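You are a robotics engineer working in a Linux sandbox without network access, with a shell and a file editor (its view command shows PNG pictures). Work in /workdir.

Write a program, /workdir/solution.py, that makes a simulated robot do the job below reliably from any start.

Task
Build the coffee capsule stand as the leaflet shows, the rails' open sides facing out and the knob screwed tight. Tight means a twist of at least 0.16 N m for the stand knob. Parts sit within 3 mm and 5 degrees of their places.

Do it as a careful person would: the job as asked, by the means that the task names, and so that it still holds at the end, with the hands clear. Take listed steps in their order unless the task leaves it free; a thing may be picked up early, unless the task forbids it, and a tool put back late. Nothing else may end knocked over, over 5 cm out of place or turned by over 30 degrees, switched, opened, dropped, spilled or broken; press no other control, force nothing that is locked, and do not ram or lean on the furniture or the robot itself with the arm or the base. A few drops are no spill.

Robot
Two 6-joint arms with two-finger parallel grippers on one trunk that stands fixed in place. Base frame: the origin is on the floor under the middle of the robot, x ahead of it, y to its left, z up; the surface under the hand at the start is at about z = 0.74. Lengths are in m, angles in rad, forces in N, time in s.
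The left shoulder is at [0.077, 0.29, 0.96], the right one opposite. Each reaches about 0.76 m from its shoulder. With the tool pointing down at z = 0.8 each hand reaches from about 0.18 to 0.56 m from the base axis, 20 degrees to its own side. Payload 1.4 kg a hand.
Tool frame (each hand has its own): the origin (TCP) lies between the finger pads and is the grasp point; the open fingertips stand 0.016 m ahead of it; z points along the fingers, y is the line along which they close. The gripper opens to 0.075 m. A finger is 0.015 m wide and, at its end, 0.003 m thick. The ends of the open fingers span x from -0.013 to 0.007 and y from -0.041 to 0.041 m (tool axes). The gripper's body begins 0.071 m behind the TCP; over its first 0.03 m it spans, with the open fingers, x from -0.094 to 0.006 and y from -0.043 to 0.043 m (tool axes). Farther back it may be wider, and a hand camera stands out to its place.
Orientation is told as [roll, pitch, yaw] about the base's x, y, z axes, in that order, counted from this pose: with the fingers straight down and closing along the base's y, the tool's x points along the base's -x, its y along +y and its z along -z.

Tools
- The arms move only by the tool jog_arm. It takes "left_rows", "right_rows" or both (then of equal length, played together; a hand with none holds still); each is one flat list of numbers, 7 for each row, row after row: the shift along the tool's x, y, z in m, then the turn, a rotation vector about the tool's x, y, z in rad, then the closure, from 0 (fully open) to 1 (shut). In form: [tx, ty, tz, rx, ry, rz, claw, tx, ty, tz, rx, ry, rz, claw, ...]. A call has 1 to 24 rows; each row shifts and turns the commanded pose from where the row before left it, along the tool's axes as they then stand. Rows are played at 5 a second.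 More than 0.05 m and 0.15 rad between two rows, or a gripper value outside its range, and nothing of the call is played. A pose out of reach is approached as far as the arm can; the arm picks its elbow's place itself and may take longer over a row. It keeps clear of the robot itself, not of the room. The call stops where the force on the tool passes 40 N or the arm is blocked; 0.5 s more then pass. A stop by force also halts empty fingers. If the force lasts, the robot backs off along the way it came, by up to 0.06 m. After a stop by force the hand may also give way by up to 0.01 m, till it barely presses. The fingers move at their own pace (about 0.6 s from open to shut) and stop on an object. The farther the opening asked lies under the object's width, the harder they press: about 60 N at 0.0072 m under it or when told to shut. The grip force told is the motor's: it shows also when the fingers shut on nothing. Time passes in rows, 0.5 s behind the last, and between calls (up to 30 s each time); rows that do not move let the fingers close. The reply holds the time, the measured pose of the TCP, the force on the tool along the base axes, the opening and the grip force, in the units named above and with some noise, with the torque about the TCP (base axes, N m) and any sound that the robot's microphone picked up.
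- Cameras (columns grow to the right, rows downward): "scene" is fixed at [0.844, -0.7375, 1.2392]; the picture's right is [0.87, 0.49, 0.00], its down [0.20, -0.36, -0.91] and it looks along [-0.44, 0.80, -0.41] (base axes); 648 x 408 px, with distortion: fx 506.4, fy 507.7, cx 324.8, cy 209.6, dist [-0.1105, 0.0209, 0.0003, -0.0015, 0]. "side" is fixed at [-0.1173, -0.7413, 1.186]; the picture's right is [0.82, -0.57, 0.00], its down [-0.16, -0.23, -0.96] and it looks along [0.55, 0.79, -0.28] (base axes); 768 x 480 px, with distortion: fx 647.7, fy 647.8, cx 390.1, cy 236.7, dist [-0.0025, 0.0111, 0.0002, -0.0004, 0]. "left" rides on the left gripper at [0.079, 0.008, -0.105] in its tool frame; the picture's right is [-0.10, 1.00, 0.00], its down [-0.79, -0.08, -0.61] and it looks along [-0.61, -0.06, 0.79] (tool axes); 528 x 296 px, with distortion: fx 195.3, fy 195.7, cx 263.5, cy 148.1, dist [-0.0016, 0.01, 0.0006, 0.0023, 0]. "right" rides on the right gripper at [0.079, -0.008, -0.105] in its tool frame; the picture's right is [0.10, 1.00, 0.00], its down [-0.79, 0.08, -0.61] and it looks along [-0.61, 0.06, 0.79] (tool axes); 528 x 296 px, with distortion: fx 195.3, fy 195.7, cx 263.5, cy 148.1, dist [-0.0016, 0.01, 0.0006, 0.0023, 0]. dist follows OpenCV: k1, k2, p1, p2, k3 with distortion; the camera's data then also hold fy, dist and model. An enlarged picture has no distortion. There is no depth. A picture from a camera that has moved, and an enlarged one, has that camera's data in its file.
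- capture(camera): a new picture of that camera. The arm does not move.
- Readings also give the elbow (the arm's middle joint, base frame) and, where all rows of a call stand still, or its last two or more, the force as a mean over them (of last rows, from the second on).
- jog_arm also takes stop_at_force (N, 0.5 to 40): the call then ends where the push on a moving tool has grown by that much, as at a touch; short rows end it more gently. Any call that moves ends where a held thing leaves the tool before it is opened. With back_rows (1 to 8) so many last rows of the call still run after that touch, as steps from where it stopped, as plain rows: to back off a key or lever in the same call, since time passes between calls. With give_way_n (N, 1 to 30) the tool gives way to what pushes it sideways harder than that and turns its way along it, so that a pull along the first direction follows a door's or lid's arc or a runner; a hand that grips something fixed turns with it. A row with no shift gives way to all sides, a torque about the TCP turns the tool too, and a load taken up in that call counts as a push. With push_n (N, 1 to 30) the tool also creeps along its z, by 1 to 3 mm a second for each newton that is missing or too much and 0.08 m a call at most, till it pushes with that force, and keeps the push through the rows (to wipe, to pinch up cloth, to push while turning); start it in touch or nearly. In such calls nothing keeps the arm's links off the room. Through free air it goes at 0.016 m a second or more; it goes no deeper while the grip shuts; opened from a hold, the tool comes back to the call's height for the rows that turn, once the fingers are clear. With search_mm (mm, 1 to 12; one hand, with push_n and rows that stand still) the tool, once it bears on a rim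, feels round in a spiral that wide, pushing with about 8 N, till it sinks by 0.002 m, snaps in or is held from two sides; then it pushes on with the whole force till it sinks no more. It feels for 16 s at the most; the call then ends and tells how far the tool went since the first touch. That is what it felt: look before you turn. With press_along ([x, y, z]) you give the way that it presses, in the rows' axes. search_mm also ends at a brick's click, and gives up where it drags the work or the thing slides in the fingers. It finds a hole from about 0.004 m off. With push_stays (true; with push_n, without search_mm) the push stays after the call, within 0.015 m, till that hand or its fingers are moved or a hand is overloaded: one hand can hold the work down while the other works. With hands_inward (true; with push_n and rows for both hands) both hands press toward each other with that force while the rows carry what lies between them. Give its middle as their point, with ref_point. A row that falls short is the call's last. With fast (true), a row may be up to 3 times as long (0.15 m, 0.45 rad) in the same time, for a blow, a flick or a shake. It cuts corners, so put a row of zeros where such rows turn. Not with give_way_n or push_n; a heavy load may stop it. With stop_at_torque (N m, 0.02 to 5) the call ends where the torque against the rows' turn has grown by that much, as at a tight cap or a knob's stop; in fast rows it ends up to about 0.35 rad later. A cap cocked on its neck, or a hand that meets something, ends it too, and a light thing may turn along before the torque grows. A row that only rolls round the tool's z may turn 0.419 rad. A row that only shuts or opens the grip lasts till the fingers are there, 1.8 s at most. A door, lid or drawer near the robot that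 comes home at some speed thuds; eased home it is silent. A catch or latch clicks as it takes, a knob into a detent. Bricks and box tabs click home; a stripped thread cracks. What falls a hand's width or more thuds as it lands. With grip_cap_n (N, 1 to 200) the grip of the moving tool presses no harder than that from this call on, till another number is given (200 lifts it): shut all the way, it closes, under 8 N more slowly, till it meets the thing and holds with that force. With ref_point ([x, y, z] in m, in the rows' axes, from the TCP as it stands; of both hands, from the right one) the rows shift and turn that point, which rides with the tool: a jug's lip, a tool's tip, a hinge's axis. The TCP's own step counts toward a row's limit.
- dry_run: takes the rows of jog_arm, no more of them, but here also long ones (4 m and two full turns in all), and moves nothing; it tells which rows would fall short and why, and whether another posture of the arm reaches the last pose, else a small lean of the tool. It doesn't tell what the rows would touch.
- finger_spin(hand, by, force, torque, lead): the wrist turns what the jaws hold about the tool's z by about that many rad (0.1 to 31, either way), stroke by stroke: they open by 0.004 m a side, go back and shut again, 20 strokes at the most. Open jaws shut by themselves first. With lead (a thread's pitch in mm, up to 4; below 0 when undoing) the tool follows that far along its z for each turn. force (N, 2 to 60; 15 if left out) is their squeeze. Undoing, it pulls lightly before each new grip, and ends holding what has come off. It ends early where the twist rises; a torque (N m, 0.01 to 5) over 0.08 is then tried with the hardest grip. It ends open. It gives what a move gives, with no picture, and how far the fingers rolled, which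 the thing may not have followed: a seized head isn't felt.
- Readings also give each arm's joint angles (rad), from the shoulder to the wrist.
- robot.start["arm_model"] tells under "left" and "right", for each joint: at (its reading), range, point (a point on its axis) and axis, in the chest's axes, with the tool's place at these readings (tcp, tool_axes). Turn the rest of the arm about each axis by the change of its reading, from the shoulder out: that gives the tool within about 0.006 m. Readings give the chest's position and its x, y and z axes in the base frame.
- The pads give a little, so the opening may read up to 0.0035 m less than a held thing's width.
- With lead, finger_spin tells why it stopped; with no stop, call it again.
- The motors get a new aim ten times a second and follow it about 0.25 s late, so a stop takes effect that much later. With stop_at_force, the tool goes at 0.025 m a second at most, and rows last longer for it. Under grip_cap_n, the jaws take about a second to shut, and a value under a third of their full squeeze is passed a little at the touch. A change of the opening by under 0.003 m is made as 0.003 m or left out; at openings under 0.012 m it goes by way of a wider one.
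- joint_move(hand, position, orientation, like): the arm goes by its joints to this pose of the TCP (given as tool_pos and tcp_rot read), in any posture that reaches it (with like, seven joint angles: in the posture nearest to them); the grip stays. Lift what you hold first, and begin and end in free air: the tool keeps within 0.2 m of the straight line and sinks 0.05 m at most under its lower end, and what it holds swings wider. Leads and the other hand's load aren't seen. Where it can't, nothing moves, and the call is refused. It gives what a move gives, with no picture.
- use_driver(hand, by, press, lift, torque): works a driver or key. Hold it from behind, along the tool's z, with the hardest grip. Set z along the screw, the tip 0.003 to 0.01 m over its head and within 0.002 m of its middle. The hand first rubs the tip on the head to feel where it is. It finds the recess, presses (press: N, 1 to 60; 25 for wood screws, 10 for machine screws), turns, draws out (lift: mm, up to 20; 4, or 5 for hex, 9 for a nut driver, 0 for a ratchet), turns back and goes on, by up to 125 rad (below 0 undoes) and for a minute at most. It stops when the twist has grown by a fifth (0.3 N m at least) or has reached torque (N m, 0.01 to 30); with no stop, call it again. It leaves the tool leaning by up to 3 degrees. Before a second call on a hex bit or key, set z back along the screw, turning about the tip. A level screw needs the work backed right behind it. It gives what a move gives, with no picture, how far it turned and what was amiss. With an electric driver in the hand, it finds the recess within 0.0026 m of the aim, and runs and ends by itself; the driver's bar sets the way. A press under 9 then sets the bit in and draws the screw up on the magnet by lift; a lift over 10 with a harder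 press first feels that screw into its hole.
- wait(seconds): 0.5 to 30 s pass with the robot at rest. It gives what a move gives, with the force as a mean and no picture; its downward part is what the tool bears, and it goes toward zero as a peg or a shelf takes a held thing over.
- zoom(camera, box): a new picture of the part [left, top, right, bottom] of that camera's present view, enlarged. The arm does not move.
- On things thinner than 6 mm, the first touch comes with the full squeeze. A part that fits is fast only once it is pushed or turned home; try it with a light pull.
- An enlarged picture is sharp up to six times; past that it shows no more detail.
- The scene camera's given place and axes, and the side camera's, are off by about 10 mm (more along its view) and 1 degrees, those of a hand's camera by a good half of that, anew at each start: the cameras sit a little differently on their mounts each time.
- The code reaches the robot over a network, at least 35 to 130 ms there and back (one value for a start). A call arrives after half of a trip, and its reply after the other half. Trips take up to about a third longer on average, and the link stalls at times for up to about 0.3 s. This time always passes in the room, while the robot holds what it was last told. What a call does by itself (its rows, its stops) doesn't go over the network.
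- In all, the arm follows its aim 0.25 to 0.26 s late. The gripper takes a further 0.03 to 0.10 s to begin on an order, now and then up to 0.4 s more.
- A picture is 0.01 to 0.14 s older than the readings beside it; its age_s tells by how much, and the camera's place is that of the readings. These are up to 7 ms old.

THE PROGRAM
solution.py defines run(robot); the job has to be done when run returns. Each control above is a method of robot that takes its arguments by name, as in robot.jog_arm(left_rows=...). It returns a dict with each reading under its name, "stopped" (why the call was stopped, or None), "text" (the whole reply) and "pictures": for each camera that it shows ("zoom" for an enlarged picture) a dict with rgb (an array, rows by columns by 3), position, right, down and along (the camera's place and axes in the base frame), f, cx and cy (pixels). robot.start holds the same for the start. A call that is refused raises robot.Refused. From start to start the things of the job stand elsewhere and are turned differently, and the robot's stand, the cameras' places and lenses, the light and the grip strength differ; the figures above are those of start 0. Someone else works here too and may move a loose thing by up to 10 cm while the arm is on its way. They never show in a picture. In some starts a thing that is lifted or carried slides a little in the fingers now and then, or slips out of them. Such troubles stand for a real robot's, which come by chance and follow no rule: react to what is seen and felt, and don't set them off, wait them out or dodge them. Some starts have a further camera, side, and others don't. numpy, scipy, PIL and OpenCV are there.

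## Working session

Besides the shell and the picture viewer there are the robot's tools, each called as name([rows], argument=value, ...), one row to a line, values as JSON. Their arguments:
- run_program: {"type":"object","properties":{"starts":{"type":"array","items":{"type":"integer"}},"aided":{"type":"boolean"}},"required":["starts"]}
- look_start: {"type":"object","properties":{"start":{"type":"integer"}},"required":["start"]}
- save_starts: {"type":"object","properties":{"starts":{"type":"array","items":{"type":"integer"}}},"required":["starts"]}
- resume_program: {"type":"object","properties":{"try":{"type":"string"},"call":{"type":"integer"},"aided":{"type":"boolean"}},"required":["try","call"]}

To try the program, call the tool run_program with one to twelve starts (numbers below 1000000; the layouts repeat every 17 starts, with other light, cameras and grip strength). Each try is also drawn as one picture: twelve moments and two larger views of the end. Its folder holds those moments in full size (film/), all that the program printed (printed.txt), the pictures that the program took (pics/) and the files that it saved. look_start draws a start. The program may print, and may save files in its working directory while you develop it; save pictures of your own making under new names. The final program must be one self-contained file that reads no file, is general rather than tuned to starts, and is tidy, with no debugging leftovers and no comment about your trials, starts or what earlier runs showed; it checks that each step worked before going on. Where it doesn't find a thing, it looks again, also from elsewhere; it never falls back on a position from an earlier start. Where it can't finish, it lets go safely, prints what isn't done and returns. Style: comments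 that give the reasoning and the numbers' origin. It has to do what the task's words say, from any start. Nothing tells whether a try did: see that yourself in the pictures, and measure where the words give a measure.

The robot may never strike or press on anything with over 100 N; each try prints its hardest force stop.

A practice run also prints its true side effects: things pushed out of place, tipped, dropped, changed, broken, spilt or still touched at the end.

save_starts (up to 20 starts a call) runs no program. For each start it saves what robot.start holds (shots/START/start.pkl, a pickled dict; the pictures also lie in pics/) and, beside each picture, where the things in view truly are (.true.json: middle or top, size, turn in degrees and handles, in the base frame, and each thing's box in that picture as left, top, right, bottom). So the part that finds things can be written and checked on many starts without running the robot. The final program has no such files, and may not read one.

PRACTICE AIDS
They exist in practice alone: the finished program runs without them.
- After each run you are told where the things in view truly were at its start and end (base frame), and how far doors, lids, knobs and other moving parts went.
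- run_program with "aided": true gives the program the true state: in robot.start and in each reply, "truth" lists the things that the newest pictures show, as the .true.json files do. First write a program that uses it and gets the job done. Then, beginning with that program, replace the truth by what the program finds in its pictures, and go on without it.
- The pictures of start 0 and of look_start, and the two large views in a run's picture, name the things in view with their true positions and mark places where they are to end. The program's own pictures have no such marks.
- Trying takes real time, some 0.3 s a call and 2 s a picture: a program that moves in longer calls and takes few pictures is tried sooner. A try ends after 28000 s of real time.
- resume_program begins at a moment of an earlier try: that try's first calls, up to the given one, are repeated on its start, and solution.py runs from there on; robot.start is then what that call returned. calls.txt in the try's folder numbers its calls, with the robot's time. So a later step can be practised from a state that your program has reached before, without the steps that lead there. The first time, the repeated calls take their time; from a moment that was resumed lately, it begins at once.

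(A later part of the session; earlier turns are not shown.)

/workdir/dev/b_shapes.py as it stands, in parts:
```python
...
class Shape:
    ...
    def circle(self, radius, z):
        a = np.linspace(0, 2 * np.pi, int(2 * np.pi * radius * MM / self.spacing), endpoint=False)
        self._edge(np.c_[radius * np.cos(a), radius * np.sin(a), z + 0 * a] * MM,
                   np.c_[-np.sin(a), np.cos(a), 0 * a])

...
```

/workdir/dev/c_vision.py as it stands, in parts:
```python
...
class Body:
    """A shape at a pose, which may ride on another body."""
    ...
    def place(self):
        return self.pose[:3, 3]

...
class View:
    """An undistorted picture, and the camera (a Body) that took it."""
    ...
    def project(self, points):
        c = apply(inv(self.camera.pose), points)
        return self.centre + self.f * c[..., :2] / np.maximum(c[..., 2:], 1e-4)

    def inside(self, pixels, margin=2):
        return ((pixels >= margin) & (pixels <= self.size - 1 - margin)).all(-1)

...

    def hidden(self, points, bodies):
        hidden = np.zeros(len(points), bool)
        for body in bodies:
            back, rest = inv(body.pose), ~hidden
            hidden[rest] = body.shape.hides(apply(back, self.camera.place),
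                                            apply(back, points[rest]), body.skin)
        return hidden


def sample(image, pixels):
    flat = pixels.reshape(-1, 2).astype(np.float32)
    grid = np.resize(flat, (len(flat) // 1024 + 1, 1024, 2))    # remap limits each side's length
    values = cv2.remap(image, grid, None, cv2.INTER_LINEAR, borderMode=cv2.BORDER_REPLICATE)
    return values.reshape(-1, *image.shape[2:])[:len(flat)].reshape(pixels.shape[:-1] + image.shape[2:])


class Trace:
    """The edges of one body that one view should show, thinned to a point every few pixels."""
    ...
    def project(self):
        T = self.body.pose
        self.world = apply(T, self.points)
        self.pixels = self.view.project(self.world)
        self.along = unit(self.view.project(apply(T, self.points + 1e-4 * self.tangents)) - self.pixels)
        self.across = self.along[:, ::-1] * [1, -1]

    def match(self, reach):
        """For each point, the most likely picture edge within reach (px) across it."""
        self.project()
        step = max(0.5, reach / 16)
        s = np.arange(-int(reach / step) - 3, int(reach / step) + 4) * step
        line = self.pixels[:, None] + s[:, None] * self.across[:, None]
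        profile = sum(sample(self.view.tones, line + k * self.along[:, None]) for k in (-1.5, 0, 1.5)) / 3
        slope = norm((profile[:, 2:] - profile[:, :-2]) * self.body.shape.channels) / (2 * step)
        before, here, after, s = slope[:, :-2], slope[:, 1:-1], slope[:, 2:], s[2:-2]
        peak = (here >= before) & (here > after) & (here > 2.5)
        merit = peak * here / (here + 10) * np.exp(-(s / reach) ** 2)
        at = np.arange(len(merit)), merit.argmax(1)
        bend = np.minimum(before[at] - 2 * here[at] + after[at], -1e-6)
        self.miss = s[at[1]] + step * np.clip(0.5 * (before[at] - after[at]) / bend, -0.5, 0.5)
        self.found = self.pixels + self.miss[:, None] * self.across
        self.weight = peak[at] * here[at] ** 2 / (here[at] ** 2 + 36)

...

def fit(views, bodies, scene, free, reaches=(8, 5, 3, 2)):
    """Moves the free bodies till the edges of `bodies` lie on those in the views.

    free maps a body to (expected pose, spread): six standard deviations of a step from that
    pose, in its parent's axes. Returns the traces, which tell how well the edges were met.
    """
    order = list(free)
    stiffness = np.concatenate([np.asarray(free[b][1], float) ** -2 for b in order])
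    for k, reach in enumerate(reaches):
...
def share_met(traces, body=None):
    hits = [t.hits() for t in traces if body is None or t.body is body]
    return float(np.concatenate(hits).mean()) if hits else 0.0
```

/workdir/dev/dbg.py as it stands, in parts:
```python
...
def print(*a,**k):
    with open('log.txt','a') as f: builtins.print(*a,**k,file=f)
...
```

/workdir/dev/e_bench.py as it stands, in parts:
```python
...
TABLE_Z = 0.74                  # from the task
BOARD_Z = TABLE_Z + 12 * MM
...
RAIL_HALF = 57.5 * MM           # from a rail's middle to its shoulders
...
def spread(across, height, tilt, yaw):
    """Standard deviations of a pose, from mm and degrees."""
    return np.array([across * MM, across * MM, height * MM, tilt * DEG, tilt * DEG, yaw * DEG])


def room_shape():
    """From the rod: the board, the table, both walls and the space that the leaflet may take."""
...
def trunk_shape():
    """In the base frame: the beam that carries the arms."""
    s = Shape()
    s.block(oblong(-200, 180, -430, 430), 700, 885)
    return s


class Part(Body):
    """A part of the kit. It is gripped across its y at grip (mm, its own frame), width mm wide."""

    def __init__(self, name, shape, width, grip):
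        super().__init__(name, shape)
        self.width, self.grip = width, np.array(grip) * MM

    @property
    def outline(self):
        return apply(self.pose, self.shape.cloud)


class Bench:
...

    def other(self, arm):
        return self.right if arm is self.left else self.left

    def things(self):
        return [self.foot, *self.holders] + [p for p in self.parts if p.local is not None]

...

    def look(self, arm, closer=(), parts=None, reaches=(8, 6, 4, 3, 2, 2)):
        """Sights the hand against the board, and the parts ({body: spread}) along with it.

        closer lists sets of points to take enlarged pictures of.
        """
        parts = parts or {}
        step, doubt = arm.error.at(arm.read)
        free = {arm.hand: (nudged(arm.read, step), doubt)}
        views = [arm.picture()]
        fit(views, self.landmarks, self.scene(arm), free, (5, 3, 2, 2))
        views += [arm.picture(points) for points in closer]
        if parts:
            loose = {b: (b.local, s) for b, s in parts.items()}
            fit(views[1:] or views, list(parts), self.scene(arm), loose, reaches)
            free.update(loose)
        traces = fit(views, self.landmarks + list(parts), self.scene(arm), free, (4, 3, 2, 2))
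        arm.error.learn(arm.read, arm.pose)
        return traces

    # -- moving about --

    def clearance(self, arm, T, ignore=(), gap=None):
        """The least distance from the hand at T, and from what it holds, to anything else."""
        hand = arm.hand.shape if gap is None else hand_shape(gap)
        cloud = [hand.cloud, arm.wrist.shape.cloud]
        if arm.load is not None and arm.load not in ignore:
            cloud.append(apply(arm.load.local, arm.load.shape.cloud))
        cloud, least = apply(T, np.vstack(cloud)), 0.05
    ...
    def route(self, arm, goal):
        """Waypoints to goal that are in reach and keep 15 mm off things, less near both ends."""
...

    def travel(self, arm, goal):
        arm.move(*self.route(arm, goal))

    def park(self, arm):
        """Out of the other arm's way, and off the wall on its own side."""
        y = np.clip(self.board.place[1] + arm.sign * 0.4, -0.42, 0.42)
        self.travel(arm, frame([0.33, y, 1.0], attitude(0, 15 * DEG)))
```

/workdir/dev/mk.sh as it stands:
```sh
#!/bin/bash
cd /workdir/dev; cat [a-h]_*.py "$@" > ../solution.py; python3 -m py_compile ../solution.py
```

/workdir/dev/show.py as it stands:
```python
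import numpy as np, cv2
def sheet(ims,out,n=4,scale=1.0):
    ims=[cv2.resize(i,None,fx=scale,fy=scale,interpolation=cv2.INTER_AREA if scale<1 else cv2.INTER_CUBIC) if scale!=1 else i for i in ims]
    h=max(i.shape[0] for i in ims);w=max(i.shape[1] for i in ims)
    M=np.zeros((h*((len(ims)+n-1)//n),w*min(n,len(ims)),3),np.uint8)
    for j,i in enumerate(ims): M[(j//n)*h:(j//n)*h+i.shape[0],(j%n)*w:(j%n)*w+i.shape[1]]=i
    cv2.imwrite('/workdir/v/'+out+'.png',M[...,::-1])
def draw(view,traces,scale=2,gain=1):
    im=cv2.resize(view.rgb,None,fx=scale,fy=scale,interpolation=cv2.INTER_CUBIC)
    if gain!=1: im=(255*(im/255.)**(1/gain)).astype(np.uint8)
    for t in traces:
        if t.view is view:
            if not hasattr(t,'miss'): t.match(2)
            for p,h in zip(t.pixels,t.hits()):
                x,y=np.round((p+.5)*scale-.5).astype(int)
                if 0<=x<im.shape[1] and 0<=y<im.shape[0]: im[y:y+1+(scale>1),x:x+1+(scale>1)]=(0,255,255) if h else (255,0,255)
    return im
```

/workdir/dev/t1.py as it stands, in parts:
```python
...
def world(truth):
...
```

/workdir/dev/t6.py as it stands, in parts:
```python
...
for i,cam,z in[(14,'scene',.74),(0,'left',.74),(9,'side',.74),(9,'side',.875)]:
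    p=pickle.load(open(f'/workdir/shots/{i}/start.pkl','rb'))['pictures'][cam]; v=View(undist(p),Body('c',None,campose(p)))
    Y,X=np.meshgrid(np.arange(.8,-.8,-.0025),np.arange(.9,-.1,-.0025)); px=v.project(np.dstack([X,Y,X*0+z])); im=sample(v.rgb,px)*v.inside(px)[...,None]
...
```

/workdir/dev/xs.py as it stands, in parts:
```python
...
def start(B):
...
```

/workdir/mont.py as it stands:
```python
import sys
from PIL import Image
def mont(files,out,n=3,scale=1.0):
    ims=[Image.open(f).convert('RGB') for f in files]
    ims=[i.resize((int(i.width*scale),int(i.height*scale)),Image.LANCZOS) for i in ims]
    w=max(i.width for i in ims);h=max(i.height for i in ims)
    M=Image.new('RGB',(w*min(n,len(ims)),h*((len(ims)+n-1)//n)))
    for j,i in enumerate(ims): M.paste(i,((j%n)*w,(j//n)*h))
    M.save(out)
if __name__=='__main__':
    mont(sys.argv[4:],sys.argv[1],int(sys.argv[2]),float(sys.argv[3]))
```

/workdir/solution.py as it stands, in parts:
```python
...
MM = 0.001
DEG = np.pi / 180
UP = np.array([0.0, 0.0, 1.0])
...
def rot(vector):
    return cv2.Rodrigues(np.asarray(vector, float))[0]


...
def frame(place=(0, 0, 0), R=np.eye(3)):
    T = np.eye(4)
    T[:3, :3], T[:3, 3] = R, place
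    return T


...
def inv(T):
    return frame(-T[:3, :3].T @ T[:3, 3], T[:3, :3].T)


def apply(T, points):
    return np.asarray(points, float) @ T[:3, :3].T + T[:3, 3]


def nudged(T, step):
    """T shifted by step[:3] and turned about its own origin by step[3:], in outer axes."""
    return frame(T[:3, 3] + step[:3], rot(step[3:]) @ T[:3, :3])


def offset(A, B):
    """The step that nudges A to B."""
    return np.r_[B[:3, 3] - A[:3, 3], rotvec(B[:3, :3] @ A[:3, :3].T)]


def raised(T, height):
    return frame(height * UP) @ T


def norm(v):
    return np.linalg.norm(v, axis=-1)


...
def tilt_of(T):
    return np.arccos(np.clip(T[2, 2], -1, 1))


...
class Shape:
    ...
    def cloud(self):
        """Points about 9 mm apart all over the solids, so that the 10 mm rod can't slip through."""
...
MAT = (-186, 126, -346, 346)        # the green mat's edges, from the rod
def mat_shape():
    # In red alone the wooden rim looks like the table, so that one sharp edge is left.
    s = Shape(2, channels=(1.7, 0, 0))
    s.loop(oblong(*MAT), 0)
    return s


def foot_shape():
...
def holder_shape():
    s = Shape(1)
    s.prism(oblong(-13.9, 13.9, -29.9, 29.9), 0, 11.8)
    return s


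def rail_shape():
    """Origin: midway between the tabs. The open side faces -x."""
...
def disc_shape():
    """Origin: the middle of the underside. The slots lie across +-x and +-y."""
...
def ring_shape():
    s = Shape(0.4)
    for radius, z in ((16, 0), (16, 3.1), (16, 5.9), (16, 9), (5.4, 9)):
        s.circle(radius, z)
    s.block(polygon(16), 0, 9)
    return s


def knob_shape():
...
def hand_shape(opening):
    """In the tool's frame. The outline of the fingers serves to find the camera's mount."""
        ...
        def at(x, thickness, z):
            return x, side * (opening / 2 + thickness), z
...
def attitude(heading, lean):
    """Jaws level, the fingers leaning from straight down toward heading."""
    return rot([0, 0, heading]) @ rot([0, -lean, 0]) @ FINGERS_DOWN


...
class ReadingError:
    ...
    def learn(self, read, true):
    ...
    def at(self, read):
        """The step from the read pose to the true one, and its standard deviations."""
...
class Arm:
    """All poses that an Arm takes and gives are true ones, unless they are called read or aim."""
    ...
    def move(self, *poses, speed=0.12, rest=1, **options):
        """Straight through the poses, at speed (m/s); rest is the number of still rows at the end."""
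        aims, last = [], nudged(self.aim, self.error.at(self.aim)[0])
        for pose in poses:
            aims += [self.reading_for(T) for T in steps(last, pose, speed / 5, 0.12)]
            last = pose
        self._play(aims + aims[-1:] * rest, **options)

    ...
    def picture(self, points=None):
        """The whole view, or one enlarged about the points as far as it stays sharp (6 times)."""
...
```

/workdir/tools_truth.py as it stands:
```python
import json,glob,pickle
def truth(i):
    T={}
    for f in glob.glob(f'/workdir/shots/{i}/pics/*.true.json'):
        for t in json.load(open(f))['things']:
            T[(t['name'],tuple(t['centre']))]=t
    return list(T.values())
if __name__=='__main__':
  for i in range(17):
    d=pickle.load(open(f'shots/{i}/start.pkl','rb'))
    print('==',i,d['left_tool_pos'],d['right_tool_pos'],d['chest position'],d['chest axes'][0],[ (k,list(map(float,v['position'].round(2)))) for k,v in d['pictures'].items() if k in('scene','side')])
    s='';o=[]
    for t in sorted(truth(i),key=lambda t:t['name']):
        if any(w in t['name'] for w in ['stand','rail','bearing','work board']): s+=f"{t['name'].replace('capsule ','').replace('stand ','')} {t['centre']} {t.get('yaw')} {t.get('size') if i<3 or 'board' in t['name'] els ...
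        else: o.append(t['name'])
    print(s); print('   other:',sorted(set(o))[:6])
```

```bash
cd /workdir && f=runs/010_start12/log.txt; grep -v "look" $f | cut -c1-400 | sed 's/  */ /g' > /tmp/l; sed -n '3,16p' /tmp/l; echo; grep '^ knob' /tmp/l | sed -n '4~3p' | cut -c1-100; echo; tail -n 18 /tmp/l; python3 mont.py v/a.png 3 0.6 runs/010_start12/d/o*.png $(ls runs/010_start12/d/0*.png | tail -n 3 | head -1)
```

```text
PLAN left 35.0 -45.00000000000003
short 0.009163409064000705
 [45] on stud lag [ -0.22 0.11 -15.42 0.72 1.07 0.22] F [-5.9 3.8 2.3] M [ 0.02 -0.14 0.03] gap 26.7 26.3
[([0.461, 0.0, 0.949], -121.0, 0)] [{'name': 'stand knob', 'centre': [0.461, 0.0, 0.949], 'size': [0.028, 0.028, 0.022], 'yaw': -121.0, 'tilt': 0, 'foot_top_z': [0.938, 0.96]}]
[48] s0 h -57 off [-0.47 0.32 -2.14] lead [ 0.49 -0.32] F [-2.6 1.2 -2. ] Mz 0.05 26.7 [([0.46, 0.0, 0.946], -133.0, 0)]
[49] s0 h -70 off [-0.03 0.56 -2.67] lead [-2.1 -0.56] F [-1.9 0.1 -1.6] Mz 0.09 26.7 [([0.46, 0.0, 0.946], -145.0, 0)]
[50] s0 h -82 off [ 0.09 0.18 -2.49] lead [-2.8 -0.52] F [-2. 1.3 -0.8] Mz 0.07 26.7 [([0.46, 0.0, 0.946], -158.0, 0)]
 knob [-0.31 -0.08 -2.99] 0.2323150392551057 [([0.46, 0.0, 0.946], -158.0, 0)]
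[66] s1 h -22 off [-0.3 0.31 -2.99] lead [-3.17 -0.6 ] F [ 0. -1.7 2.7] Mz 0.06 27.0 [([0.46, 0.0, 0.946], 173.0, 0)]
[67] s1 h -52 off [-0.93 -0.2 -3.08] lead [-3.1 -0.82] F [-1.7 1.7 0.5] Mz 0.01 27.0 [([0.46, 0.0, 0.946], 143.0, 0)]
[68] s1 h -82 off [-0.63 0.54 -3.33] lead [-2.95 -0.37] F [-3.6 2.2 0.1] Mz 0.05 27.0 [([0.46, 0.0, 0.946], 113.0, 0)]
 knob [-0.21 -0.04 -3.29] 0.17969701311951075 [([0.46, 0.0, 0.946], 113.0, 0)]
[76] s2 h -22 off [ 0.44 0.66 -3.33] lead [-2.13 -0.66] F [ 1.9 -0.6 2.5] Mz 0.02 27.0 [([0.46, 0.0, 0.946], 83.0, 0)]
[77] s2 h -52 off [-0.21 0.14 -3.49] lead [-2.01 -0.74] F [-3.4 1.4 0.3] Mz 0.05 27.0 [([0.46, 0.0, 0.946], 53.0, 0)]

 knob [-0.07 -0.04 -3.88] 0.2608141757475719 [([0.46, 0.0, 0.945], -67.0, 0)]
 knob [-0.19 -0.06 -4.56] 0.28330642607007167 [([0.46, 0.0, 0.945], 24.0, 0)]
 knob [ 0.13 -0.05 -4.97] 0.4186200785239701 [([0.46, 0.0, 0.944], 114.0, 0)]
 knob [ 0.36 -0.04 -5.69] 0.4100238540216095 [([0.46, 0.0, 0.943], -156.0, 0)]
 knob [ 0.27 -0.01 -6.63] 0.313554858766889 [([0.46, 0.0, 0.942], -66.0, 0)]
 knob [ 0.14 -0.04 -7.39] 0.2585032144397098 [([0.46, 0.0, 0.942], 25.0, 0)]
 knob [ 0.12 -0.1 -8.37] 0.45210811022543146 [([0.46, -0.001, 0.941], 116.0, 0)]
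 knob [ 0.03 -0.05 -8.95] 0.340155047083707 [([0.46, -0.001, 0.94], -125.0, 0)]
 knob [-2.76 -0.35 -8.97] 0.5945329180230139 [([0.456, 0.001, 0.94], -133.0, 0)]

[357] s24 h -52 off [-2.42 -1.17 -9.29] lead [-2.84 -2.04] F [-3.9 1.1 -0.7] Mz 0.22 27.3 [([0.46, -0.001, 0.94], -119.0, 0)]
[358] s24 h -82 off [-1.4 -2.18 -9. ] lead [-3.32 -1.88] F [-2.8 0.4 -0.6] Mz 0.3 27.0 [([0.46, -0.001, 0.94], -125.0, 0)]
 knob [ 0.03 -0.05 -8.95] 0.340155047083707 [([0.46, -0.001, 0.94], -125.0, 0)]
[371] s25 h -22 off [ 2.24 -3.03 -8.97] lead [-3.81 -1.71] F [ 2.2 -1.9 1.1] Mz 0.19 26.7 [([0.46, -0.001, 0.94], -125.0, 0)]
[372] s25 h -52 off [ 0.38 -5.98 -8.97] lead [-3.84 -1.65] F [-1.8 -0.1 0.2] Mz 0.24 27.0 [([0.458, 0.0, 0.94], -129.0, 0)]
[373] s25 h -82 off [-3.99 -2.92 -9.05] lead [-3.79 -1.7 ] F [-4.4 0.8 0.2] Mz 0.27 27.0 [([0.457, 0.001, 0.94], -132.0, 0)]
 knob [-3.2 -0.1 -9.22] 0.3250834540209036 [([0.457, 0.001, 0.94], -132.0, 0)]
[384] s26 h -22 off [-1.68 -2.48 -8.87] lead [-1.78 -2.24] F [ 1.6 -3. 0.5] Mz 0.29 27.3 [([0.457, 0.001, 0.94], -132.0, 0)]
[385] s26 h -52 off [-5.24 0.09 -8.64] lead [-1.64 -1.54] F [-2. -0.2 -0.3] Mz 0.21 27.0 [([0.457, 0.001, 0.94], -133.0, 0)]
[386] s26 h -82 off [-6.22 5.15 -8.39] lead [-1.66 -2. ] F [-3.4 0.6 0.3] Mz 0.3 27.3 [([0.457, 0.001, 0.94], -133.0, 0)]
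 knob [-2.55 -0.1 -9.2 ] 0.7378714748788525 [([0.457, 0.001, 0.94], -133.0, 0)]
[397] s27 h -22 off [-0.57 -2.92 -8.81] lead [-1.85 -2.34] F [ 2.3 -1.3 0.1] Mz 0.26 27.3 [([0.456, 0.001, 0.94], -133.0, 0)]
[398] s27 h -52 off [-4.94 -1. -8.89] lead [-1.37 -1.73] F [-1.7 0.5 0.6] Mz 0.23 27.0 [([0.456, 0.001, 0.94], -133.0, 0)]
[399] s27 h -82 off [-6.97 4.76 -8.74] lead [-1.59 -2.06] F [-4.3 1.4 -0.9] Mz 0.25 27.3 [([0.456, 0.001, 0.94], -133.0, 0)]
 knob [-2.76 -0.35 -8.97] 0.5945329180230139 [([0.456, 0.001, 0.94], -133.0, 0)]
[408] s28 h -22 off [-2.03 -2.85 -8.77] lead [-1.73 -3.04] F [ 0.7 -3.1 1.3] Mz 0.5 27.0 [([0.457, -0.001, 0.94], -150.0, 0)]
[409] s28 h -52 off [-4.24 1.06 -8.86] lead [-1.43 -2.81] F [-2.3 1.4 0.3] Mz 0.37 27.0 [([0.457, 0.004, 0.94], -180.0, 0)]
[410] s28 h -82 off [-0.17 2.84 -8.61] lead [-1.85 -2.27] F [ 1.9 -1.9 0.9] Mz 0.35 27.0 [([0.462, 0.005, 0.94], 150.0, 0)]
```

```bash
cd /workdir && cat dev/t1.py | head -70; python3 mont.py v/a.png 4 0.6 shots/{0,1,5,11}/pics/000_left.png shots/{0,1,5,11}/pics/000_right.png; python3 - <<'E'
import pickle
for i in range(17):
    d=pickle.load(open(f'shots/{i}/start.pkl','rb')); print(i,d['left_tool_pos'],d['right_tool_pos'],end=' | ')
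E
```

```text
for f in ['a_geom','b_shapes','c_vision','show']: exec(open(f'/workdir/dev/{f}.py').read())
import pickle,sys,time
np.set_printoptions(precision=2,suppress=True,linewidth=200)
DOWN=np.diag([-1.,1,-1])
def read(r,h): return frame(r[h+'_tool_pos'],Rotation.from_euler('xyz',r[h+'_tcp_rot']).as_matrix()@DOWN)
def campose(p):
    R=np.array([p['right'],p['down'],p['along']]).T; u,_,vt=np.linalg.svd(R); return frame(p['position'],u@vt)
def undist(p):
    if 'dist' not in p: return p
    K=np.array([[p['f'],0,p['cx']],[0,p['fy'],p['cy']],[0,0,1]]);K2=K.copy();K2[1,1]=p['f']
    return dict(p,rgb=cv2.undistort(p['rgb'],K,np.array(p['dist']),None,K2))
def world(truth):
    T={}
    for t in truth: T.setdefault(t['name'],[]).append(t)
    F=T['capsule stand foot'][0]['centre']
    board=Body('mat',mat_shape(),frame([F[0],F[1],.752]))
    B=[board,Body('foot',foot_shape(),frame(),board)]
    for x in(.02,-.08):
        for y in(-.17,-.27):
            B+=[Body('holder',holder_shape(),frame([x,y,0]),board),Body('rail',rail_shape(),frame([x,y,.0695]),board)]
    loose=[]
    for n,sh in [('black stand disc',disc_shape),('cream stand disc',disc_shape),('thrust bearing',ring_shape),('stand knob',knob_shape)]:
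        t=T[n][0]; loose.append(Body(n,sh(),upright([*t['centre'][:2],.752],t['yaw']*DEG)))
    return B,loose
def rim(view,hand):
    L=np.log(cv2.GaussianBlur(view.rgb.astype(np.float32),(0,0),1)+4)
    ch=np.dstack([L[...,1]-L[...,0],L[...,1]-L[...,2],.12*L[...,1]])
    g=np.array([(x,y,.752) for x in np.linspace(.33,.53,12) for y in np.linspace(-.15,.2,20)])
    px=view.project(g); ok=view.inside(px)&~view.hidden(g,[hand]); c=sample(ch,px[ok]); c=c[c[:,0]>np.percentile(c[:,0],50)]; c=np.median(c,0)
    m=(norm(ch-c)<.11).astype(np.uint8); m=cv2.morphologyEx(m,cv2.MORPH_OPEN,np.ones((3,3)))
    n,lab,st,_=cv2.connectedComponentsWithStats(m); m=np.isin(lab,[i for i in range(1,n) if st[i,4]>400]).astype(np.uint8)
    bright=cv2.dilate(L[...,0],np.ones((7,7)))>c[2]/.12-c[0]+.5
    e=(m>cv2.erode(m,np.ones((3,3))))&bright
    return np.argwhere(e)[::2,::-1].astype(float)
if __name__=='__main__':
  out=[];ims=[]
  for run in sys.argv[1:]:
    D=pickle.load(open(f'/workdir/runs/{run}/log.pkl','rb'))
    B,loose=world(D['start']['truth']); board=B[0]
    mounts={}
    for h in('left','right'):
        e=[e for e in D['log'] if e['tag']=='fingz' and e['h']==h][0]; M=inv(read(e['r'],h))@campose(e['p']); c=Body('c',None,M.copy())
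        fit([View(e['p'],c)],[Body('h',hand_shape(.075),frame())],[],{c:(M,[.004]*3+[.002]*3)},(40,30,20,15,10,8,5,3,2)); mounts[h]=c.local; print(offset(M,c.local)/MM)
    for e in D['log']:
        if e['tag']!='cal': continue
        h=e['h']; T=read(e['r'],h); hand=Body('hand',hand_shape(.075),T.copy(),skin=.002)
        cam=Body('cam',None,mounts[h],hand); v=View(undist(e['p']),cam)
        rays=v.rays(rim(v,hand))
        def res(x,sc):
            C=nudged(T,x)@cam.local; d=rays@C[:3,:3].T; P=C[:3,3]+d*((.752-C[2,3])/np.minimum(d[:,2],-.05))[:,None]-board.place
            r=np.max([MAT[0]*MM-P[:,0],P[:,0]-MAT[1]*MM,MAT[2]*MM-P[:,1],P[:,1]-MAT[3]*MM],0)+.002
            r=r/sc; return np.r_[r/np.sqrt(1+r*r),x[:3]/.01,x[3:]/.1]
        x=np.zeros(6)
        for sc in(.04,.015,.005): x=least_squares(res,x,args=(sc,),x_scale=[.01]*3+[.05]*3).x
        hand.local=nudged(T,x); t0=time.time()
        tr=fit([v],B+loose[:2],B[1:]+loose+[hand],{hand:(T,[.02]*3+[.1]*3)},(6,4,3,2,2,1.5))
        d=offset(T,hand.local); R=T[:3,:3]
        if 0: print(run[-3:],h[0],np.array(e['r'][h+'_joint angles'])[[0,1,3,4,5,6]],'w',d[:3]/MM,d[3:]/DEG,'tool',R.T@d[:3]/MM,R.T@d[3:]/DEG,'%.2f sd%.1f'%(share_met(tr),np.sqrt(np.trace(hand.doubt[:3,:3]))/MM))
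        out.append(dict(run=run,h=h,q=e['r'][h+'_joint angles'],T=T,true=hand.local,cov=hand.doubt,met=share_met(tr),model=D['start']['arm_model'][h]))
        ims.append(draw(v,tr))
  sheet([ims[i] for i in(1,6,7,14,19,21)],'a',2); pickle.dump(out,open('/workdir/dev/cal.pkl','wb'))
0 [0.3075, 0.1329, 1.0093] [0.26, -0.4702, 1.0112] | 1 [0.3092, 0.1243, 0.9774] [0.3045, -0.1359, 0.9769] | 2 [0.2624, 0.0744, 1.0204] [0.3444, -0.1968, 0.9766] | 3 [0.3056, 0.1216, 0.9773] [0.3041, -0.1364, 0.9769] | 4 [0.2639, 0.0667, 1.0215] [0.2239, -0.5065, 1.0193] | 5 [0.3169, 0.1069, 0.977] [0.2608, -0.4676, 0.9761] | 6 [0.273, 0.0153, 0.9779] [0.211, -0.5151, 1.0049] | 7 [0.3097, 0.1226, 0.9772] [0.309, -0.1281, 0.977] | 8 [0.2585, 0.084, 1.0057] [0.2369, -0.4998, 1.0328] | 9 [0.3079, 0.1325, 1.0039] [0.3045, -0.1363, 0.9772] | 10 [0.3271, 0.2242, 1.0022] [0.2864, -0.4245, 0.974] | 11 [0.2975, 0.1526, 0.9773] [0.2624, -0.0772, 1.0119] | 12 [0.2996, 0.1474, 1.0267] [0.3033, -0.1393, 1.0128] | 13 [0.3286, 0.2209, 0.977] [0.3213, -0.0942, 0.977] | 14 [0.2752, 0.4474, 1.0133] [0.2478, -0.4812, 0.9755] | 15 [0.3108, 0.1217, 0.9775] [0.3027, -0.153, 1.029] | 16 [0.2729, 0.0234, 0.9774] [0.322, -0.2941, 0.9772] | 
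```

View /workdir/v/a.png

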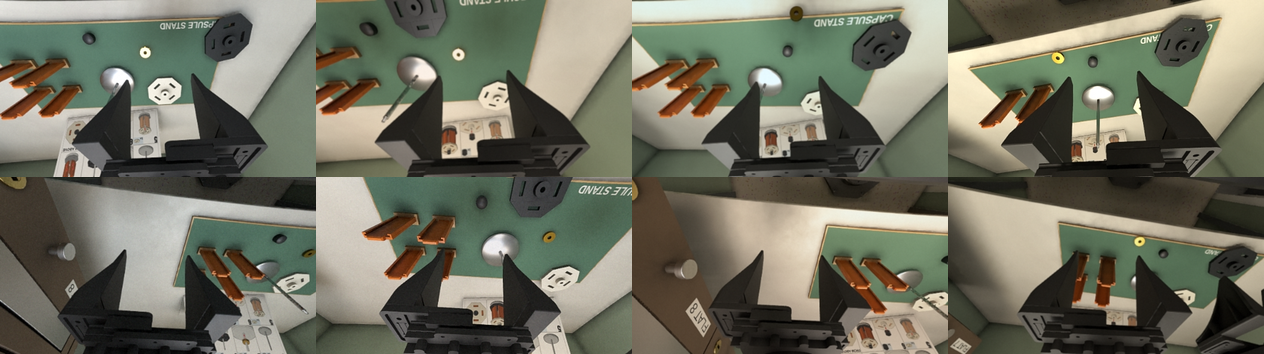

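```bash
cd /workdir/dev && grep -o "knob:[0-9.]*" ../runs/010_start12/log.txt | tr '\n' ' ' | cut -c1-200; python3 - <<'E'
s=open('e_bench.py').read()
a=s.index("class Part(Body)"); b=s.index("    def other(self")
s=s[:a]+'''def turned(tilt, step, period=360):
    """Attitudes that are tipped by tilt about the part's y, one for each step of yaw (degrees)."""
    return [rot([0, 0, yaw * DEG]) @ rot([0, tilt * DEG, 0]) for yaw in np.arange(0, period, step)]


class Part(Body):
    """A part of the kit; its pose is None while it is lost.

    rests are the attitudes that it can lie in, the usual one first. The fingers take it
    at grip (mm, in its own frame), where it is width mm wide.
    """

    def __init__(self, name, shape, rests, width=None, grip=(0, 0, 0)):
        super().__init__(name, shape)
        self.rests, self.width, self.grip = rests, width, np.array(grip) * MM
        self.last_seen = None

    @property
    def outline(self):
        return apply(self.pose, self.shape.cloud)

    def lose(self):
        self.last_seen, self.local, self.parent = self.place, None, None


class Bench:
    def __init__(self, robot):
        self.left, self.right = self.arms = Arm(robot, "left"), Arm(robot, "right")
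        # The board's origin is the spot where the foot comes set down on it.
        self.board = Body("board", mat_shape())
        self.holders = [Body("holder", holder_shape(), frame([x, y, 0]), self.board)
                        for y in (-0.17, -0.27) for x in (-0.08, 0.02)]
        self.room = [Body("room", room_shape(), frame(), self.board), Body("trunk", trunk_shape(), frame())]
        flat = [np.eye(3)]
        self.foot = Part("foot", foot_shape(), flat)
        self.ring = Part("bearing", ring_shape(), flat + turned(20, 45) + turned(40, 30), 32, (0, 0, 7))
        self.knob = Part("knob", knob_shape(), flat + turned(90, 20) + turned(180, 360), 28, (0, 0, 12))
        self.black, self.cream = [Part(colour + " disc", disc_shape(), turned(0, 7.5, 90), 30, (0, 0, 21))
                                  for colour in ("black", "cream")]
        self.rails = [Part("rail", rail_shape(), turned(90, 5, 180) + turned(-90, 5, 180), 52, (-2, 0, 44))
                      for _ in self.holders]
        for rail, holder in zip(self.rails, self.holders):
            rail.parent, rail.local = self.board, raised(holder.local, 12 * MM + RAIL_HALF)
        self.parts = [self.foot, self.black, self.cream, *self.rails, self.ring, self.knob]

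'''+s[b:]
s=s.replace("return [self.foot, *self.holders] + [p for p in self.parts if p.local is not None]","return self.holders + [p for p in self.parts if p.local is not None]")
a=s.index("    def look(self"); b=s.index("    # -- moving about")
s=s[:a]+'''    def look(self, arm, closer=(), parts=None):
        """Sights the hand against the board, and the parts ({part: spread}) along with it.

        closer lists sets of points to take enlarged pictures of.
        """
        step, doubt = arm.error.at(arm.read)
        free = {arm.hand: (nudged(arm.read, step), doubt)}
        marks, scene = [self.board, *self.holders], self.scene(arm)
        if self.foot.local is not None:
            marks.append(self.foot)
        views = [arm.picture()]
        fit(views, marks, scene, free, (5, 3, 2, 2))
        views += [arm.picture(points) for points in closer]
        if parts:
            loose = {p: (p.local, s) for p, s in parts.items()}
            fit(views[1:] or views, list(parts), scene, loose, WIDE_TO_FINE)
            free.update(loose)
            marks += [p for p in parts if p not in marks]
        traces = fit(views, marks, scene, free, (4, 3, 2, 2))
        arm.error.learn(arm.read, arm.pose)
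        return traces

'''+s[b:]
a=s.index("    def travel(self")
s=s[:a]+'''    def travel(self, arm, goal):
        self.park(self.other(arm))
        arm.move(*self.route(arm, goal))

    def park(self, arm):
        """Out of the other arm's way, and off the wall on its own side."""
        y = np.clip(self.board.place[1] + arm.sign * 0.4, -0.42, 0.42)
        goal = frame([0.3, y, 1.0], attitude(0, 15 * DEG))
        if norm(offset(arm.pose, goal)[:3]) > 0.02:
            arm.move(*self.route(arm, goal))
'''
open('e_bench.py','w').write(s)
s=open('c_vision.py').read()
s=s.replace("def fit(views, bodies, scene, free, reaches=(8, 5, 3, 2)):","WIDE_TO_FINE = (16, 12, 8, 6, 4, 3, 2, 2)      # px; how far edges are looked for, round by round\n\n\ndef fit(views, bodies, scene, free, reaches):")
s=s.replace('''    def hidden(self, points, bodies):''','''    def edge_maps(self, covering=(), explained=()):
        """For each of 8 directions, how clear (0 to 1) an edge runs within a pixel of each place.

        Left out is all that the covering bodies take up, and the edges of explained traces.
        """
        gx, gy = (cv2.Sobel(self.tones, cv2.CV_32F, *d, scale=1 / 8) for d in ((1, 0), (0, 1)))
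        xx, xy, yy = ((a * b).sum(-1) for a, b in ((gx, gx), (gx, gy), (gy, gy)))
        strength = np.hypot(xx - yy, 2 * xy)
        clear = strength / (cv2.dilate(strength, np.ones((3, 3))) + 12 + 4 * np.median(strength))
        for body in covering:
            for _, corners in body.shape.solids:
                points = apply(body.pose, corners)
                if apply(inv(self.camera.pose), points)[:, 2].min() > 0.01:
                    hull = cv2.convexHull(self.project(points).astype(np.int32))
                    cv2.polylines(cv2.fillConvexPoly(clear, hull, 0), [hull], True, 0, 5)
        turn = np.arctan2(2 * xy, xx - yy) - np.arange(8)[:, None, None] * np.pi / 4
        maps = np.array([cv2.dilate(m, np.ones((3, 3))) for m in clear * np.maximum(np.cos(turn), 0) ** 3])
        for trace in explained:
            trace.project()
            for k, (u, v) in zip(trace.directions(), trace.pixels.round().astype(int)):
                maps[np.arange(k - 1, k + 2) % 8, v - 3:v + 4, u - 3:u + 4] = 0
        maps[:, [0, -1]] = maps[:, :, [0, -1]] = 0
        return maps.astype(np.float32)

    def hidden(self, points, bodies):''')
s=s.replace('''    def match(self, reach):''','''    def directions(self):
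        return (np.arctan2(self.across[:, 1], self.across[:, 0]) * 8 / np.pi).round().astype(int) % 8

    def support(self, maps, shifts):
        """How well the edge maps bear the trace out, for each shift of the body."""
        if len(self.points) < 12:
            return np.zeros(len(shifts))
        self.project()
        back, some = inv(self.view.camera.pose), slice(None, None, len(self.points) // 70 + 1)
        x, y, z = (np.float32(apply(back, self.world[some]).T)[:, None]
                   + np.float32(back[:3, :3] @ shifts.T)[:, :, None])
        scale = self.view.f / np.maximum(z, 1e-3)
        u, v = (np.clip(c * scale + (middle + 0.5), 0, size - 1).astype(int)
                for c, middle, size in zip((x, y), self.view.centre, self.view.size))
        return maps[self.directions()[some], v, u].mean(1)

    def match(self, reach):''')
open('c_vision.py','w').write(s)
E
cat > f_find.py <<'E'


# ---------------------------------------------------------------------------
# Finding the board and the parts
# ---------------------------------------------------------------------------

def grid(xs, ys, z=0.0):
    return np.array([(x, y, z) for x in xs for y in ys])


CELL = 0.06         # within such a square a part looks about the same everywhere
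WITHIN_CELL = grid(*[np.arange(-CELL / 2, CELL / 2, 2.5 * MM)] * 2)
CELLS = grid(np.arange(-0.22, 0.21, CELL), np.arange(-0.48, 0.49, CELL))    # the table about the board


class Finder(Bench):
    def mat_rim(self, arm, view):
        """Pixels where the mat's green meets something brighter."""
        logs = np.log(cv2.GaussianBlur(view.rgb.astype(np.float32), (0, 0), 1) + 4)
        red, green, blue = np.moveaxis(logs, 2, 0)
        # Ratios of the colours hardly change with the light. The greener half of what lies
        # amid the expected board is taken as the mat's own colour in this camera.
        hue = np.dstack([green - red, green - blue, 0.12 * green])
        points = self.board.place + grid(np.linspace(-0.13, 0.07, 12), np.linspace(-0.2, 0.2, 20))
        pixels = view.project(points)
        pixels = pixels[view.inside(pixels) & ~view.hidden(points, [arm.hand])]
        pixels = pixels[np.argsort(sample(hue, pixels)[:, 0])[len(pixels) // 2:]]
        arm.mat_colour = np.median(sample(view.rgb, pixels), axis=0)
        mat = np.uint8(norm(hue - np.median(sample(hue, pixels), axis=0)) < 0.11)
        _, labels, stats, _ = cv2.connectedComponentsWithStats(cv2.morphologyEx(mat, cv2.MORPH_OPEN, np.ones((3, 3))))
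        mat = np.uint8((labels > 0) & (stats[labels, cv2.CC_STAT_AREA] > 400))
        bright = cv2.dilate(red, np.ones((7, 7))) > np.log(arm.mat_colour[0] + 4) + 0.5
        return np.argwhere((mat > cv2.erode(mat, np.ones((3, 3)))) & bright)[::2, ::-1]

    def first_fix(self, arm, view, doubt):
        """Places the hand against the board, which may be off by doubt (m). Tells if it worked."""
        rays, read = view.rays(self.mat_rim(arm, view)), arm.read
        limits = np.array([doubt, doubt, 0.01, 0.1, 0.1, 0.1])

        def misses(step, scale):
            camera = nudged(read, step) @ arm.camera.local
            ways = rays @ camera[:3, :3].T
            on_board = camera[:3, 3] + ways * (BOARD_Z - camera[2, 3]) / np.minimum(ways[:, 2:], -0.05)
            beyond = ((on_board - self.board.place)[:, [0, 0, 1, 1]] - np.multiply(MAT, MM)) * [-1, 1, -1, 1]
            miss = (beyond.max(1) + 2 * MM) / scale     # the rim's pixels lie just inside the mat
            return np.r_[miss / np.hypot(1, miss), step / limits]

        fixes = []
        for step in np.outer((0, -0.7, 0.7), [0, doubt, 0, 0, 0, 0]):
            for scale in (0.04, 0.015, 0.005):
                result = least_squares(misses, step, args=(scale,), x_scale=[0.01] * 3 + [0.05] * 3)
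                step = result.x
            fixes.append(result)
        arm.hand.local = nudged(read, min(fixes, key=lambda r: r.cost).x)
        traces = fit([view], [self.board, *self.holders, *self.rails], self.scene(arm),
                     {arm.hand: (read, limits)}, (6, 4, 3, 3, 2, 2))
        self.tr=traces
        return share_met(traces, self.board) > 0.6 and share_met(traces) > 0.6

    def ground(self, place):
        x, y, _ = (place - self.board.place) / MM
        return BOARD_Z if MAT[0] - 6 < x < MAT[1] + 6 and MAT[2] - 6 < y < MAT[3] + 6 else TABLE_Z

    def hunches(self, view, maps, part, lift):
        """(support, pose): the likeliest pose for each way to lie in each cell, the best first."""
        hunches, middles = [], self.board.place + CELLS
        for middle in middles[view.inside(view.project(middles), -5)]:
            shifts = WITHIN_CELL + np.outer([self.ground(p) - BOARD_Z for p in middle + WITHIN_CELL], UP)
            for R in part.rests:
                pose = frame(middle + (lift - (part.shape.cloud @ R[2]).min()) * UP, R)
                ghost = Body(part.name, part.shape, pose)
                support = Trace(view, ghost, [ghost], 3).support(maps, shifts)
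                hunches.append((support.max(), frame(shifts[support.argmax()]) @ pose))
        return sorted(hunches, key=lambda h: -h[0])
E
./mk.sh; cat > t8.py <<'E'
import sys,pickle,time; sys.path.insert(0,'/workdir')
from solution import *
from tools_truth import truth
exec(open('/workdir/dev/show.py').read())
np.set_printoptions(precision=1,suppress=True,linewidth=200)
def undist(p):
    K=np.array([[p['f'],0,p['cx']],[0,p['fy'],p['cy']],[0,0,1]]);K2=K.copy();K2[1,1]=p['f']
    return dict(p,rgb=cv2.undistort(p['rgb'],K,np.array(p['dist']),None,K2),cx=p['cx']+.5,cy=p['cy']+.5)
FOOT={1:(.41,-.05),2:(.51,0),4:(.46,-.1),6:(.46,-.1),8:(.51,-.05),16:(.51,-.05),10:(.41,.05),11:(.51,.1),13:(.51,.1),14:(.46,-.05)}
def one(i):
    class Rb: start=pickle.load(open(f'/workdir/shots/{i}/start.pkl','rb'))
    out=''
    for side in 0,1:
        B=Finder(Rb); A=B.arms[side]
        if abs(A.read[1,3])>.3: continue
        B.board.local=frame([.45,0,BOARD_Z]); v=View(undist(A.lens),A.camera)
        fit([v],[Body('f',hand_shape(75),frame(),A.hand)],[],{A.camera:(A.camera.local,spread(5,5,.1,.1))},(14,10,8,6,4,3,2,2))
        ok=B.first_fix(A,v,.12); d=offset(A.read,A.pose); F=np.r_[FOOT.get(i%17,(.46,0)),BOARD_Z]
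        out+=f'{i} {A.side[0]} {int(ok)} {share_met(B.tr,B.board):.2f} {share_met(B.tr):.2f} {(B.board.place-d[:3]-F)/MM} {d[3:]/DEG}'
        if side==0:
            t=time.process_time()
            for p in B.foot,B.black,B.cream,B.ring,B.knob:
                maps=v.edge_maps([A.hand,B.right.hand,B.right.wrist],[Trace(v,b,B.scene(A),2) for b in [B.board]+B.things()])
                T=[t for t in truth(i) if p.name.split()[0] in t['name'] and ('stand' in t['name'] or 'thrust' in t['name'])]
                c=np.array(T[0]['centre'] if T else F)-F+B.board.place
                H=B.hunches(v,maps,p,0); pl=[]
                for s,P in H:
                    m=apply(P,p.shape.cloud.mean(0))
                    if all(norm((m-q[1])[:2])>.02 for q in pl): pl.append((s,m,P))
                    if len(pl)>12: break
                k=[j for j,q in enumerate(pl) if norm((q[1]-c)[:2])<.012]
                out+=f' | {p.name[:4]} '+(f'#{k[0]} {pl[k[0]][0]:.2f}/{pl[k[0]==0][0]:.2f} t{tilt_of(pl[k[0]][2])/DEG:.0f}' if k else f'-/{pl[0][0]:.2f}')
                if k: p.local=pl[k[0]][2]
            out+=' %.0fs'%(time.process_time()-t)
        out+='\n'
    return out
if __name__=='__main__':
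    import multiprocessing as mp,os
    print(os.cpu_count())
    with mp.Pool(4) as P: print(''.join(P.map(one,map(int,sys.argv[1:]))).replace(' 0.',' .').replace('/0.','/.'))
E
OMP_NUM_THREADS=1 python3 t8.py $(seq 0 16)
```

```text
knob:0.92 knob:0.93 knob:0.95 knob:0.94 knob:0.93 knob:0.92 knob:0.90 knob:0.88 knob:0.88 knob:0.89 knob:0.91 knob:0.88 knob:0.89 knob:0.89 knob:0.89 knob:0.92 knob:0.86 knob:0.92 knob:0.89 knob:0.91 
2
0 l 1 .90 .82 [-3.6 -9.1 -1.7] [2.4 1.7 4.2] | foot #0 .43/.38 t0 | blac #1 .63/.74 t0 | crea #0 .74/.35 t0 | bear #0 .94/.80 t40 | knob #0 .84/.53 t0 7s
1 l 0 .45 .38 [32.9  8.  -5.8] [ 2.7 -2.4  3.8] | foot -/.51 | blac -/.55 | crea #1 .45/.55 t0 | bear -/.94 | knob -/.82 6s
1 r 0 .55 .42 [ 22.3 -59.8 -11.2] [-7.1 -1.3 -1.4]
2 l 0 .67 .55 [22.9 25.8  .9] [ 3.4 -2.6  1.8] | foot #0 .66/.42 t0 | blac -/.72 | crea -/.72 | bear #7 .72/.90 t40 | knob -/.67 7s
2 r 1 .84 .79 [6.  1.1 3.1] [-0.5 -0.1 -0.7]
3 l 1 .88 .83 [ 4.  10.2  .2] [-3.5 -3.3  2.1] | foot #0 .41/.28 t0 | blac #0 .64/.44 t0 | crea #0 .44/.29 t0 | bear #0 .92/.86 t20 | knob #0 .82/.50 t0 7s
3 r 1 .93 .91 [-0.3 -1.5 -1.3] [-0.8 -1.4  1.8]
4 l 0 .76 .52 [-16.5 -53.9 -28.3] [1.  9.  6.2] | foot -/.44 | blac -/.67 | crea -/.67 | bear -/.93 | knob -/.85 7s
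5 l 1 .89 .76 [ 4.3  3.3 -1.9] [-3.6 -1.3  2.2] | foot #0 .48/.38 t0 | blac #0 .71/.34 t0 | crea #0 .34/.26 t0 | bear #0 .85/.82 t20 | knob #0 .79/.53 t180 7s
6 l 1 .92 .72 [ -0.3 -13.6   2.4] [ 1.4  1.5 -1.6] | foot #3 .22/.33 t0 | blac #0 .56/.24 t0 | crea #9 .18/.23 t0 | bear -/.77 | knob #0 .79/.76 t180 7s
7 l 1 .84 .80 [ .2  .2 -0.4] [ .6 -1.6 -0.9] | foot #0 .35/.31 t0 | blac #0 .62/.39 t0 | crea #0 .39/.31 t0 | bear #0 .87/.80 t40 | knob #0 .77/.51 t0 7s
7 r 1 .90 .93 [ 1.6 -1.7 -1.6] [ 1.2 -0.9  1.8]
8 l 0 .64 .57 [29.3 42.   3.1] [-2.9 -5.1  .8] | foot -/.47 | blac -/.62 | crea #1 .52/.62 t0 | bear -/.81 | knob -/.77 8s
9 l 1 .84 .81 [-3.1 -8.4 -0.9] [ 3.7  2.2 -3.2] | foot #0 .39/.32 t0 | blac #0 .70/.36 t0 | crea #0 .36/.25 t0 | bear #4 .77/.83 t20 | knob #0 .80/.55 t0 7s
9 r 1 .90 .93 [-0.4  3.  -1.4] [ .2  .5 -0.7]
10 l 0 .42 .27 [ 143.9 -114.6   -8.1] [  1.6 -12.6   .1] | foot -/.53 | blac -/.54 | crea -/.54 | bear -/.92 | knob -/.66 7s
11 l 1 .93 .85 [-0.8 -2.1 -0.6] [ 2.4 -0.6 -4.8] | foot #0 .61/.33 t0 | blac #0 .74/.27 t0 | crea -/.24 | bear #1 .77/.82 t40 | knob #0 .81/.61 t180 7s
11 r 1 .85 .81 [-1.9  8.3  .6] [-4.1  1.   2.7]
12 l 1 .86 .82 [-0.2 -2.7 -1.9] [ .2  .7 -0.9] | foot #1 .38/.40 t0 | blac #0 .66/.44 t0 | crea #0 .44/.24 t0 | bear #0 .92/.83 t20 | knob #0 .84/.60 t0 7s
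12 r 1 .89 .85 [ 1.  -4.6 -1.3] [-0.6 -3.1  4.8]
13 l 1 .93 .80 [ .7 -1.8 -1.7] [-0.1 -0.7 -0.9] | foot #0 .34/.33 t0 | blac #1 .61/.62 t0 | crea #0 .62/.28 t0 | bear #0 .84/.81 t40 | knob #0 .80/.52 t180 7s
13 r 1 .91 .87 [ .9  5.  -2.5] [-0.8  2.1 -2.9]
15 l 1 .84 .76 [-0.6 -6.6 -1.3] [ 1.5  .5 -3.1] | foot #0 .38/.38 t0 | blac #0 .67/.56 t0 | crea #0 .56/.33 t0 | bear #0 .93/.77 t20 | knob #0 .74/.55 t0 7s
15 r 1 .95 .88 [-4.  11.3 -1. ] [-5.   2.9  3.1]
16 l 1 .81 .76 [ 3.6 -0.6  2.1] [-0.4 -0.5  . ] | foot #0 .58/.40 t0 | blac #1 .68/.77 t0 | crea #0 .77/.24 t0 | bear -/.77 | knob #1 .49/.53 t180 7s
16 r 1 .89 .89 [ .9 -1.4 -2.3] [ .8  3.4 -0.9]
```

```bash
cd /workdir/dev && cat > t9.py <<'E'
exec(open('t8.py').read().split('def one')[0])
ims=[]
for i in 1,2,4,8,10,6:
    class Rb: start=pickle.load(open(f'/workdir/shots/{i}/start.pkl','rb'))
    B=Finder(Rb); A=B.left; B.board.local=frame([.45,0,BOARD_Z]); v=View(undist(A.lens),A.camera)
    im=v.rgb.copy()
    for p in B.mat_rim(A,v): cv2.circle(im,tuple(map(int,p)),1,(255,0,255),-1)
    ims.append(im)
cv2.imwrite('../v/a.png',cv2.resize(np.vstack([np.hstack(ims[:3]),np.hstack(ims[3:])])[...,::-1],None,fx=.8,fy=.8,interpolation=cv2.INTER_AREA))
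E
python3 t9.py
```

```text
(no output)
```

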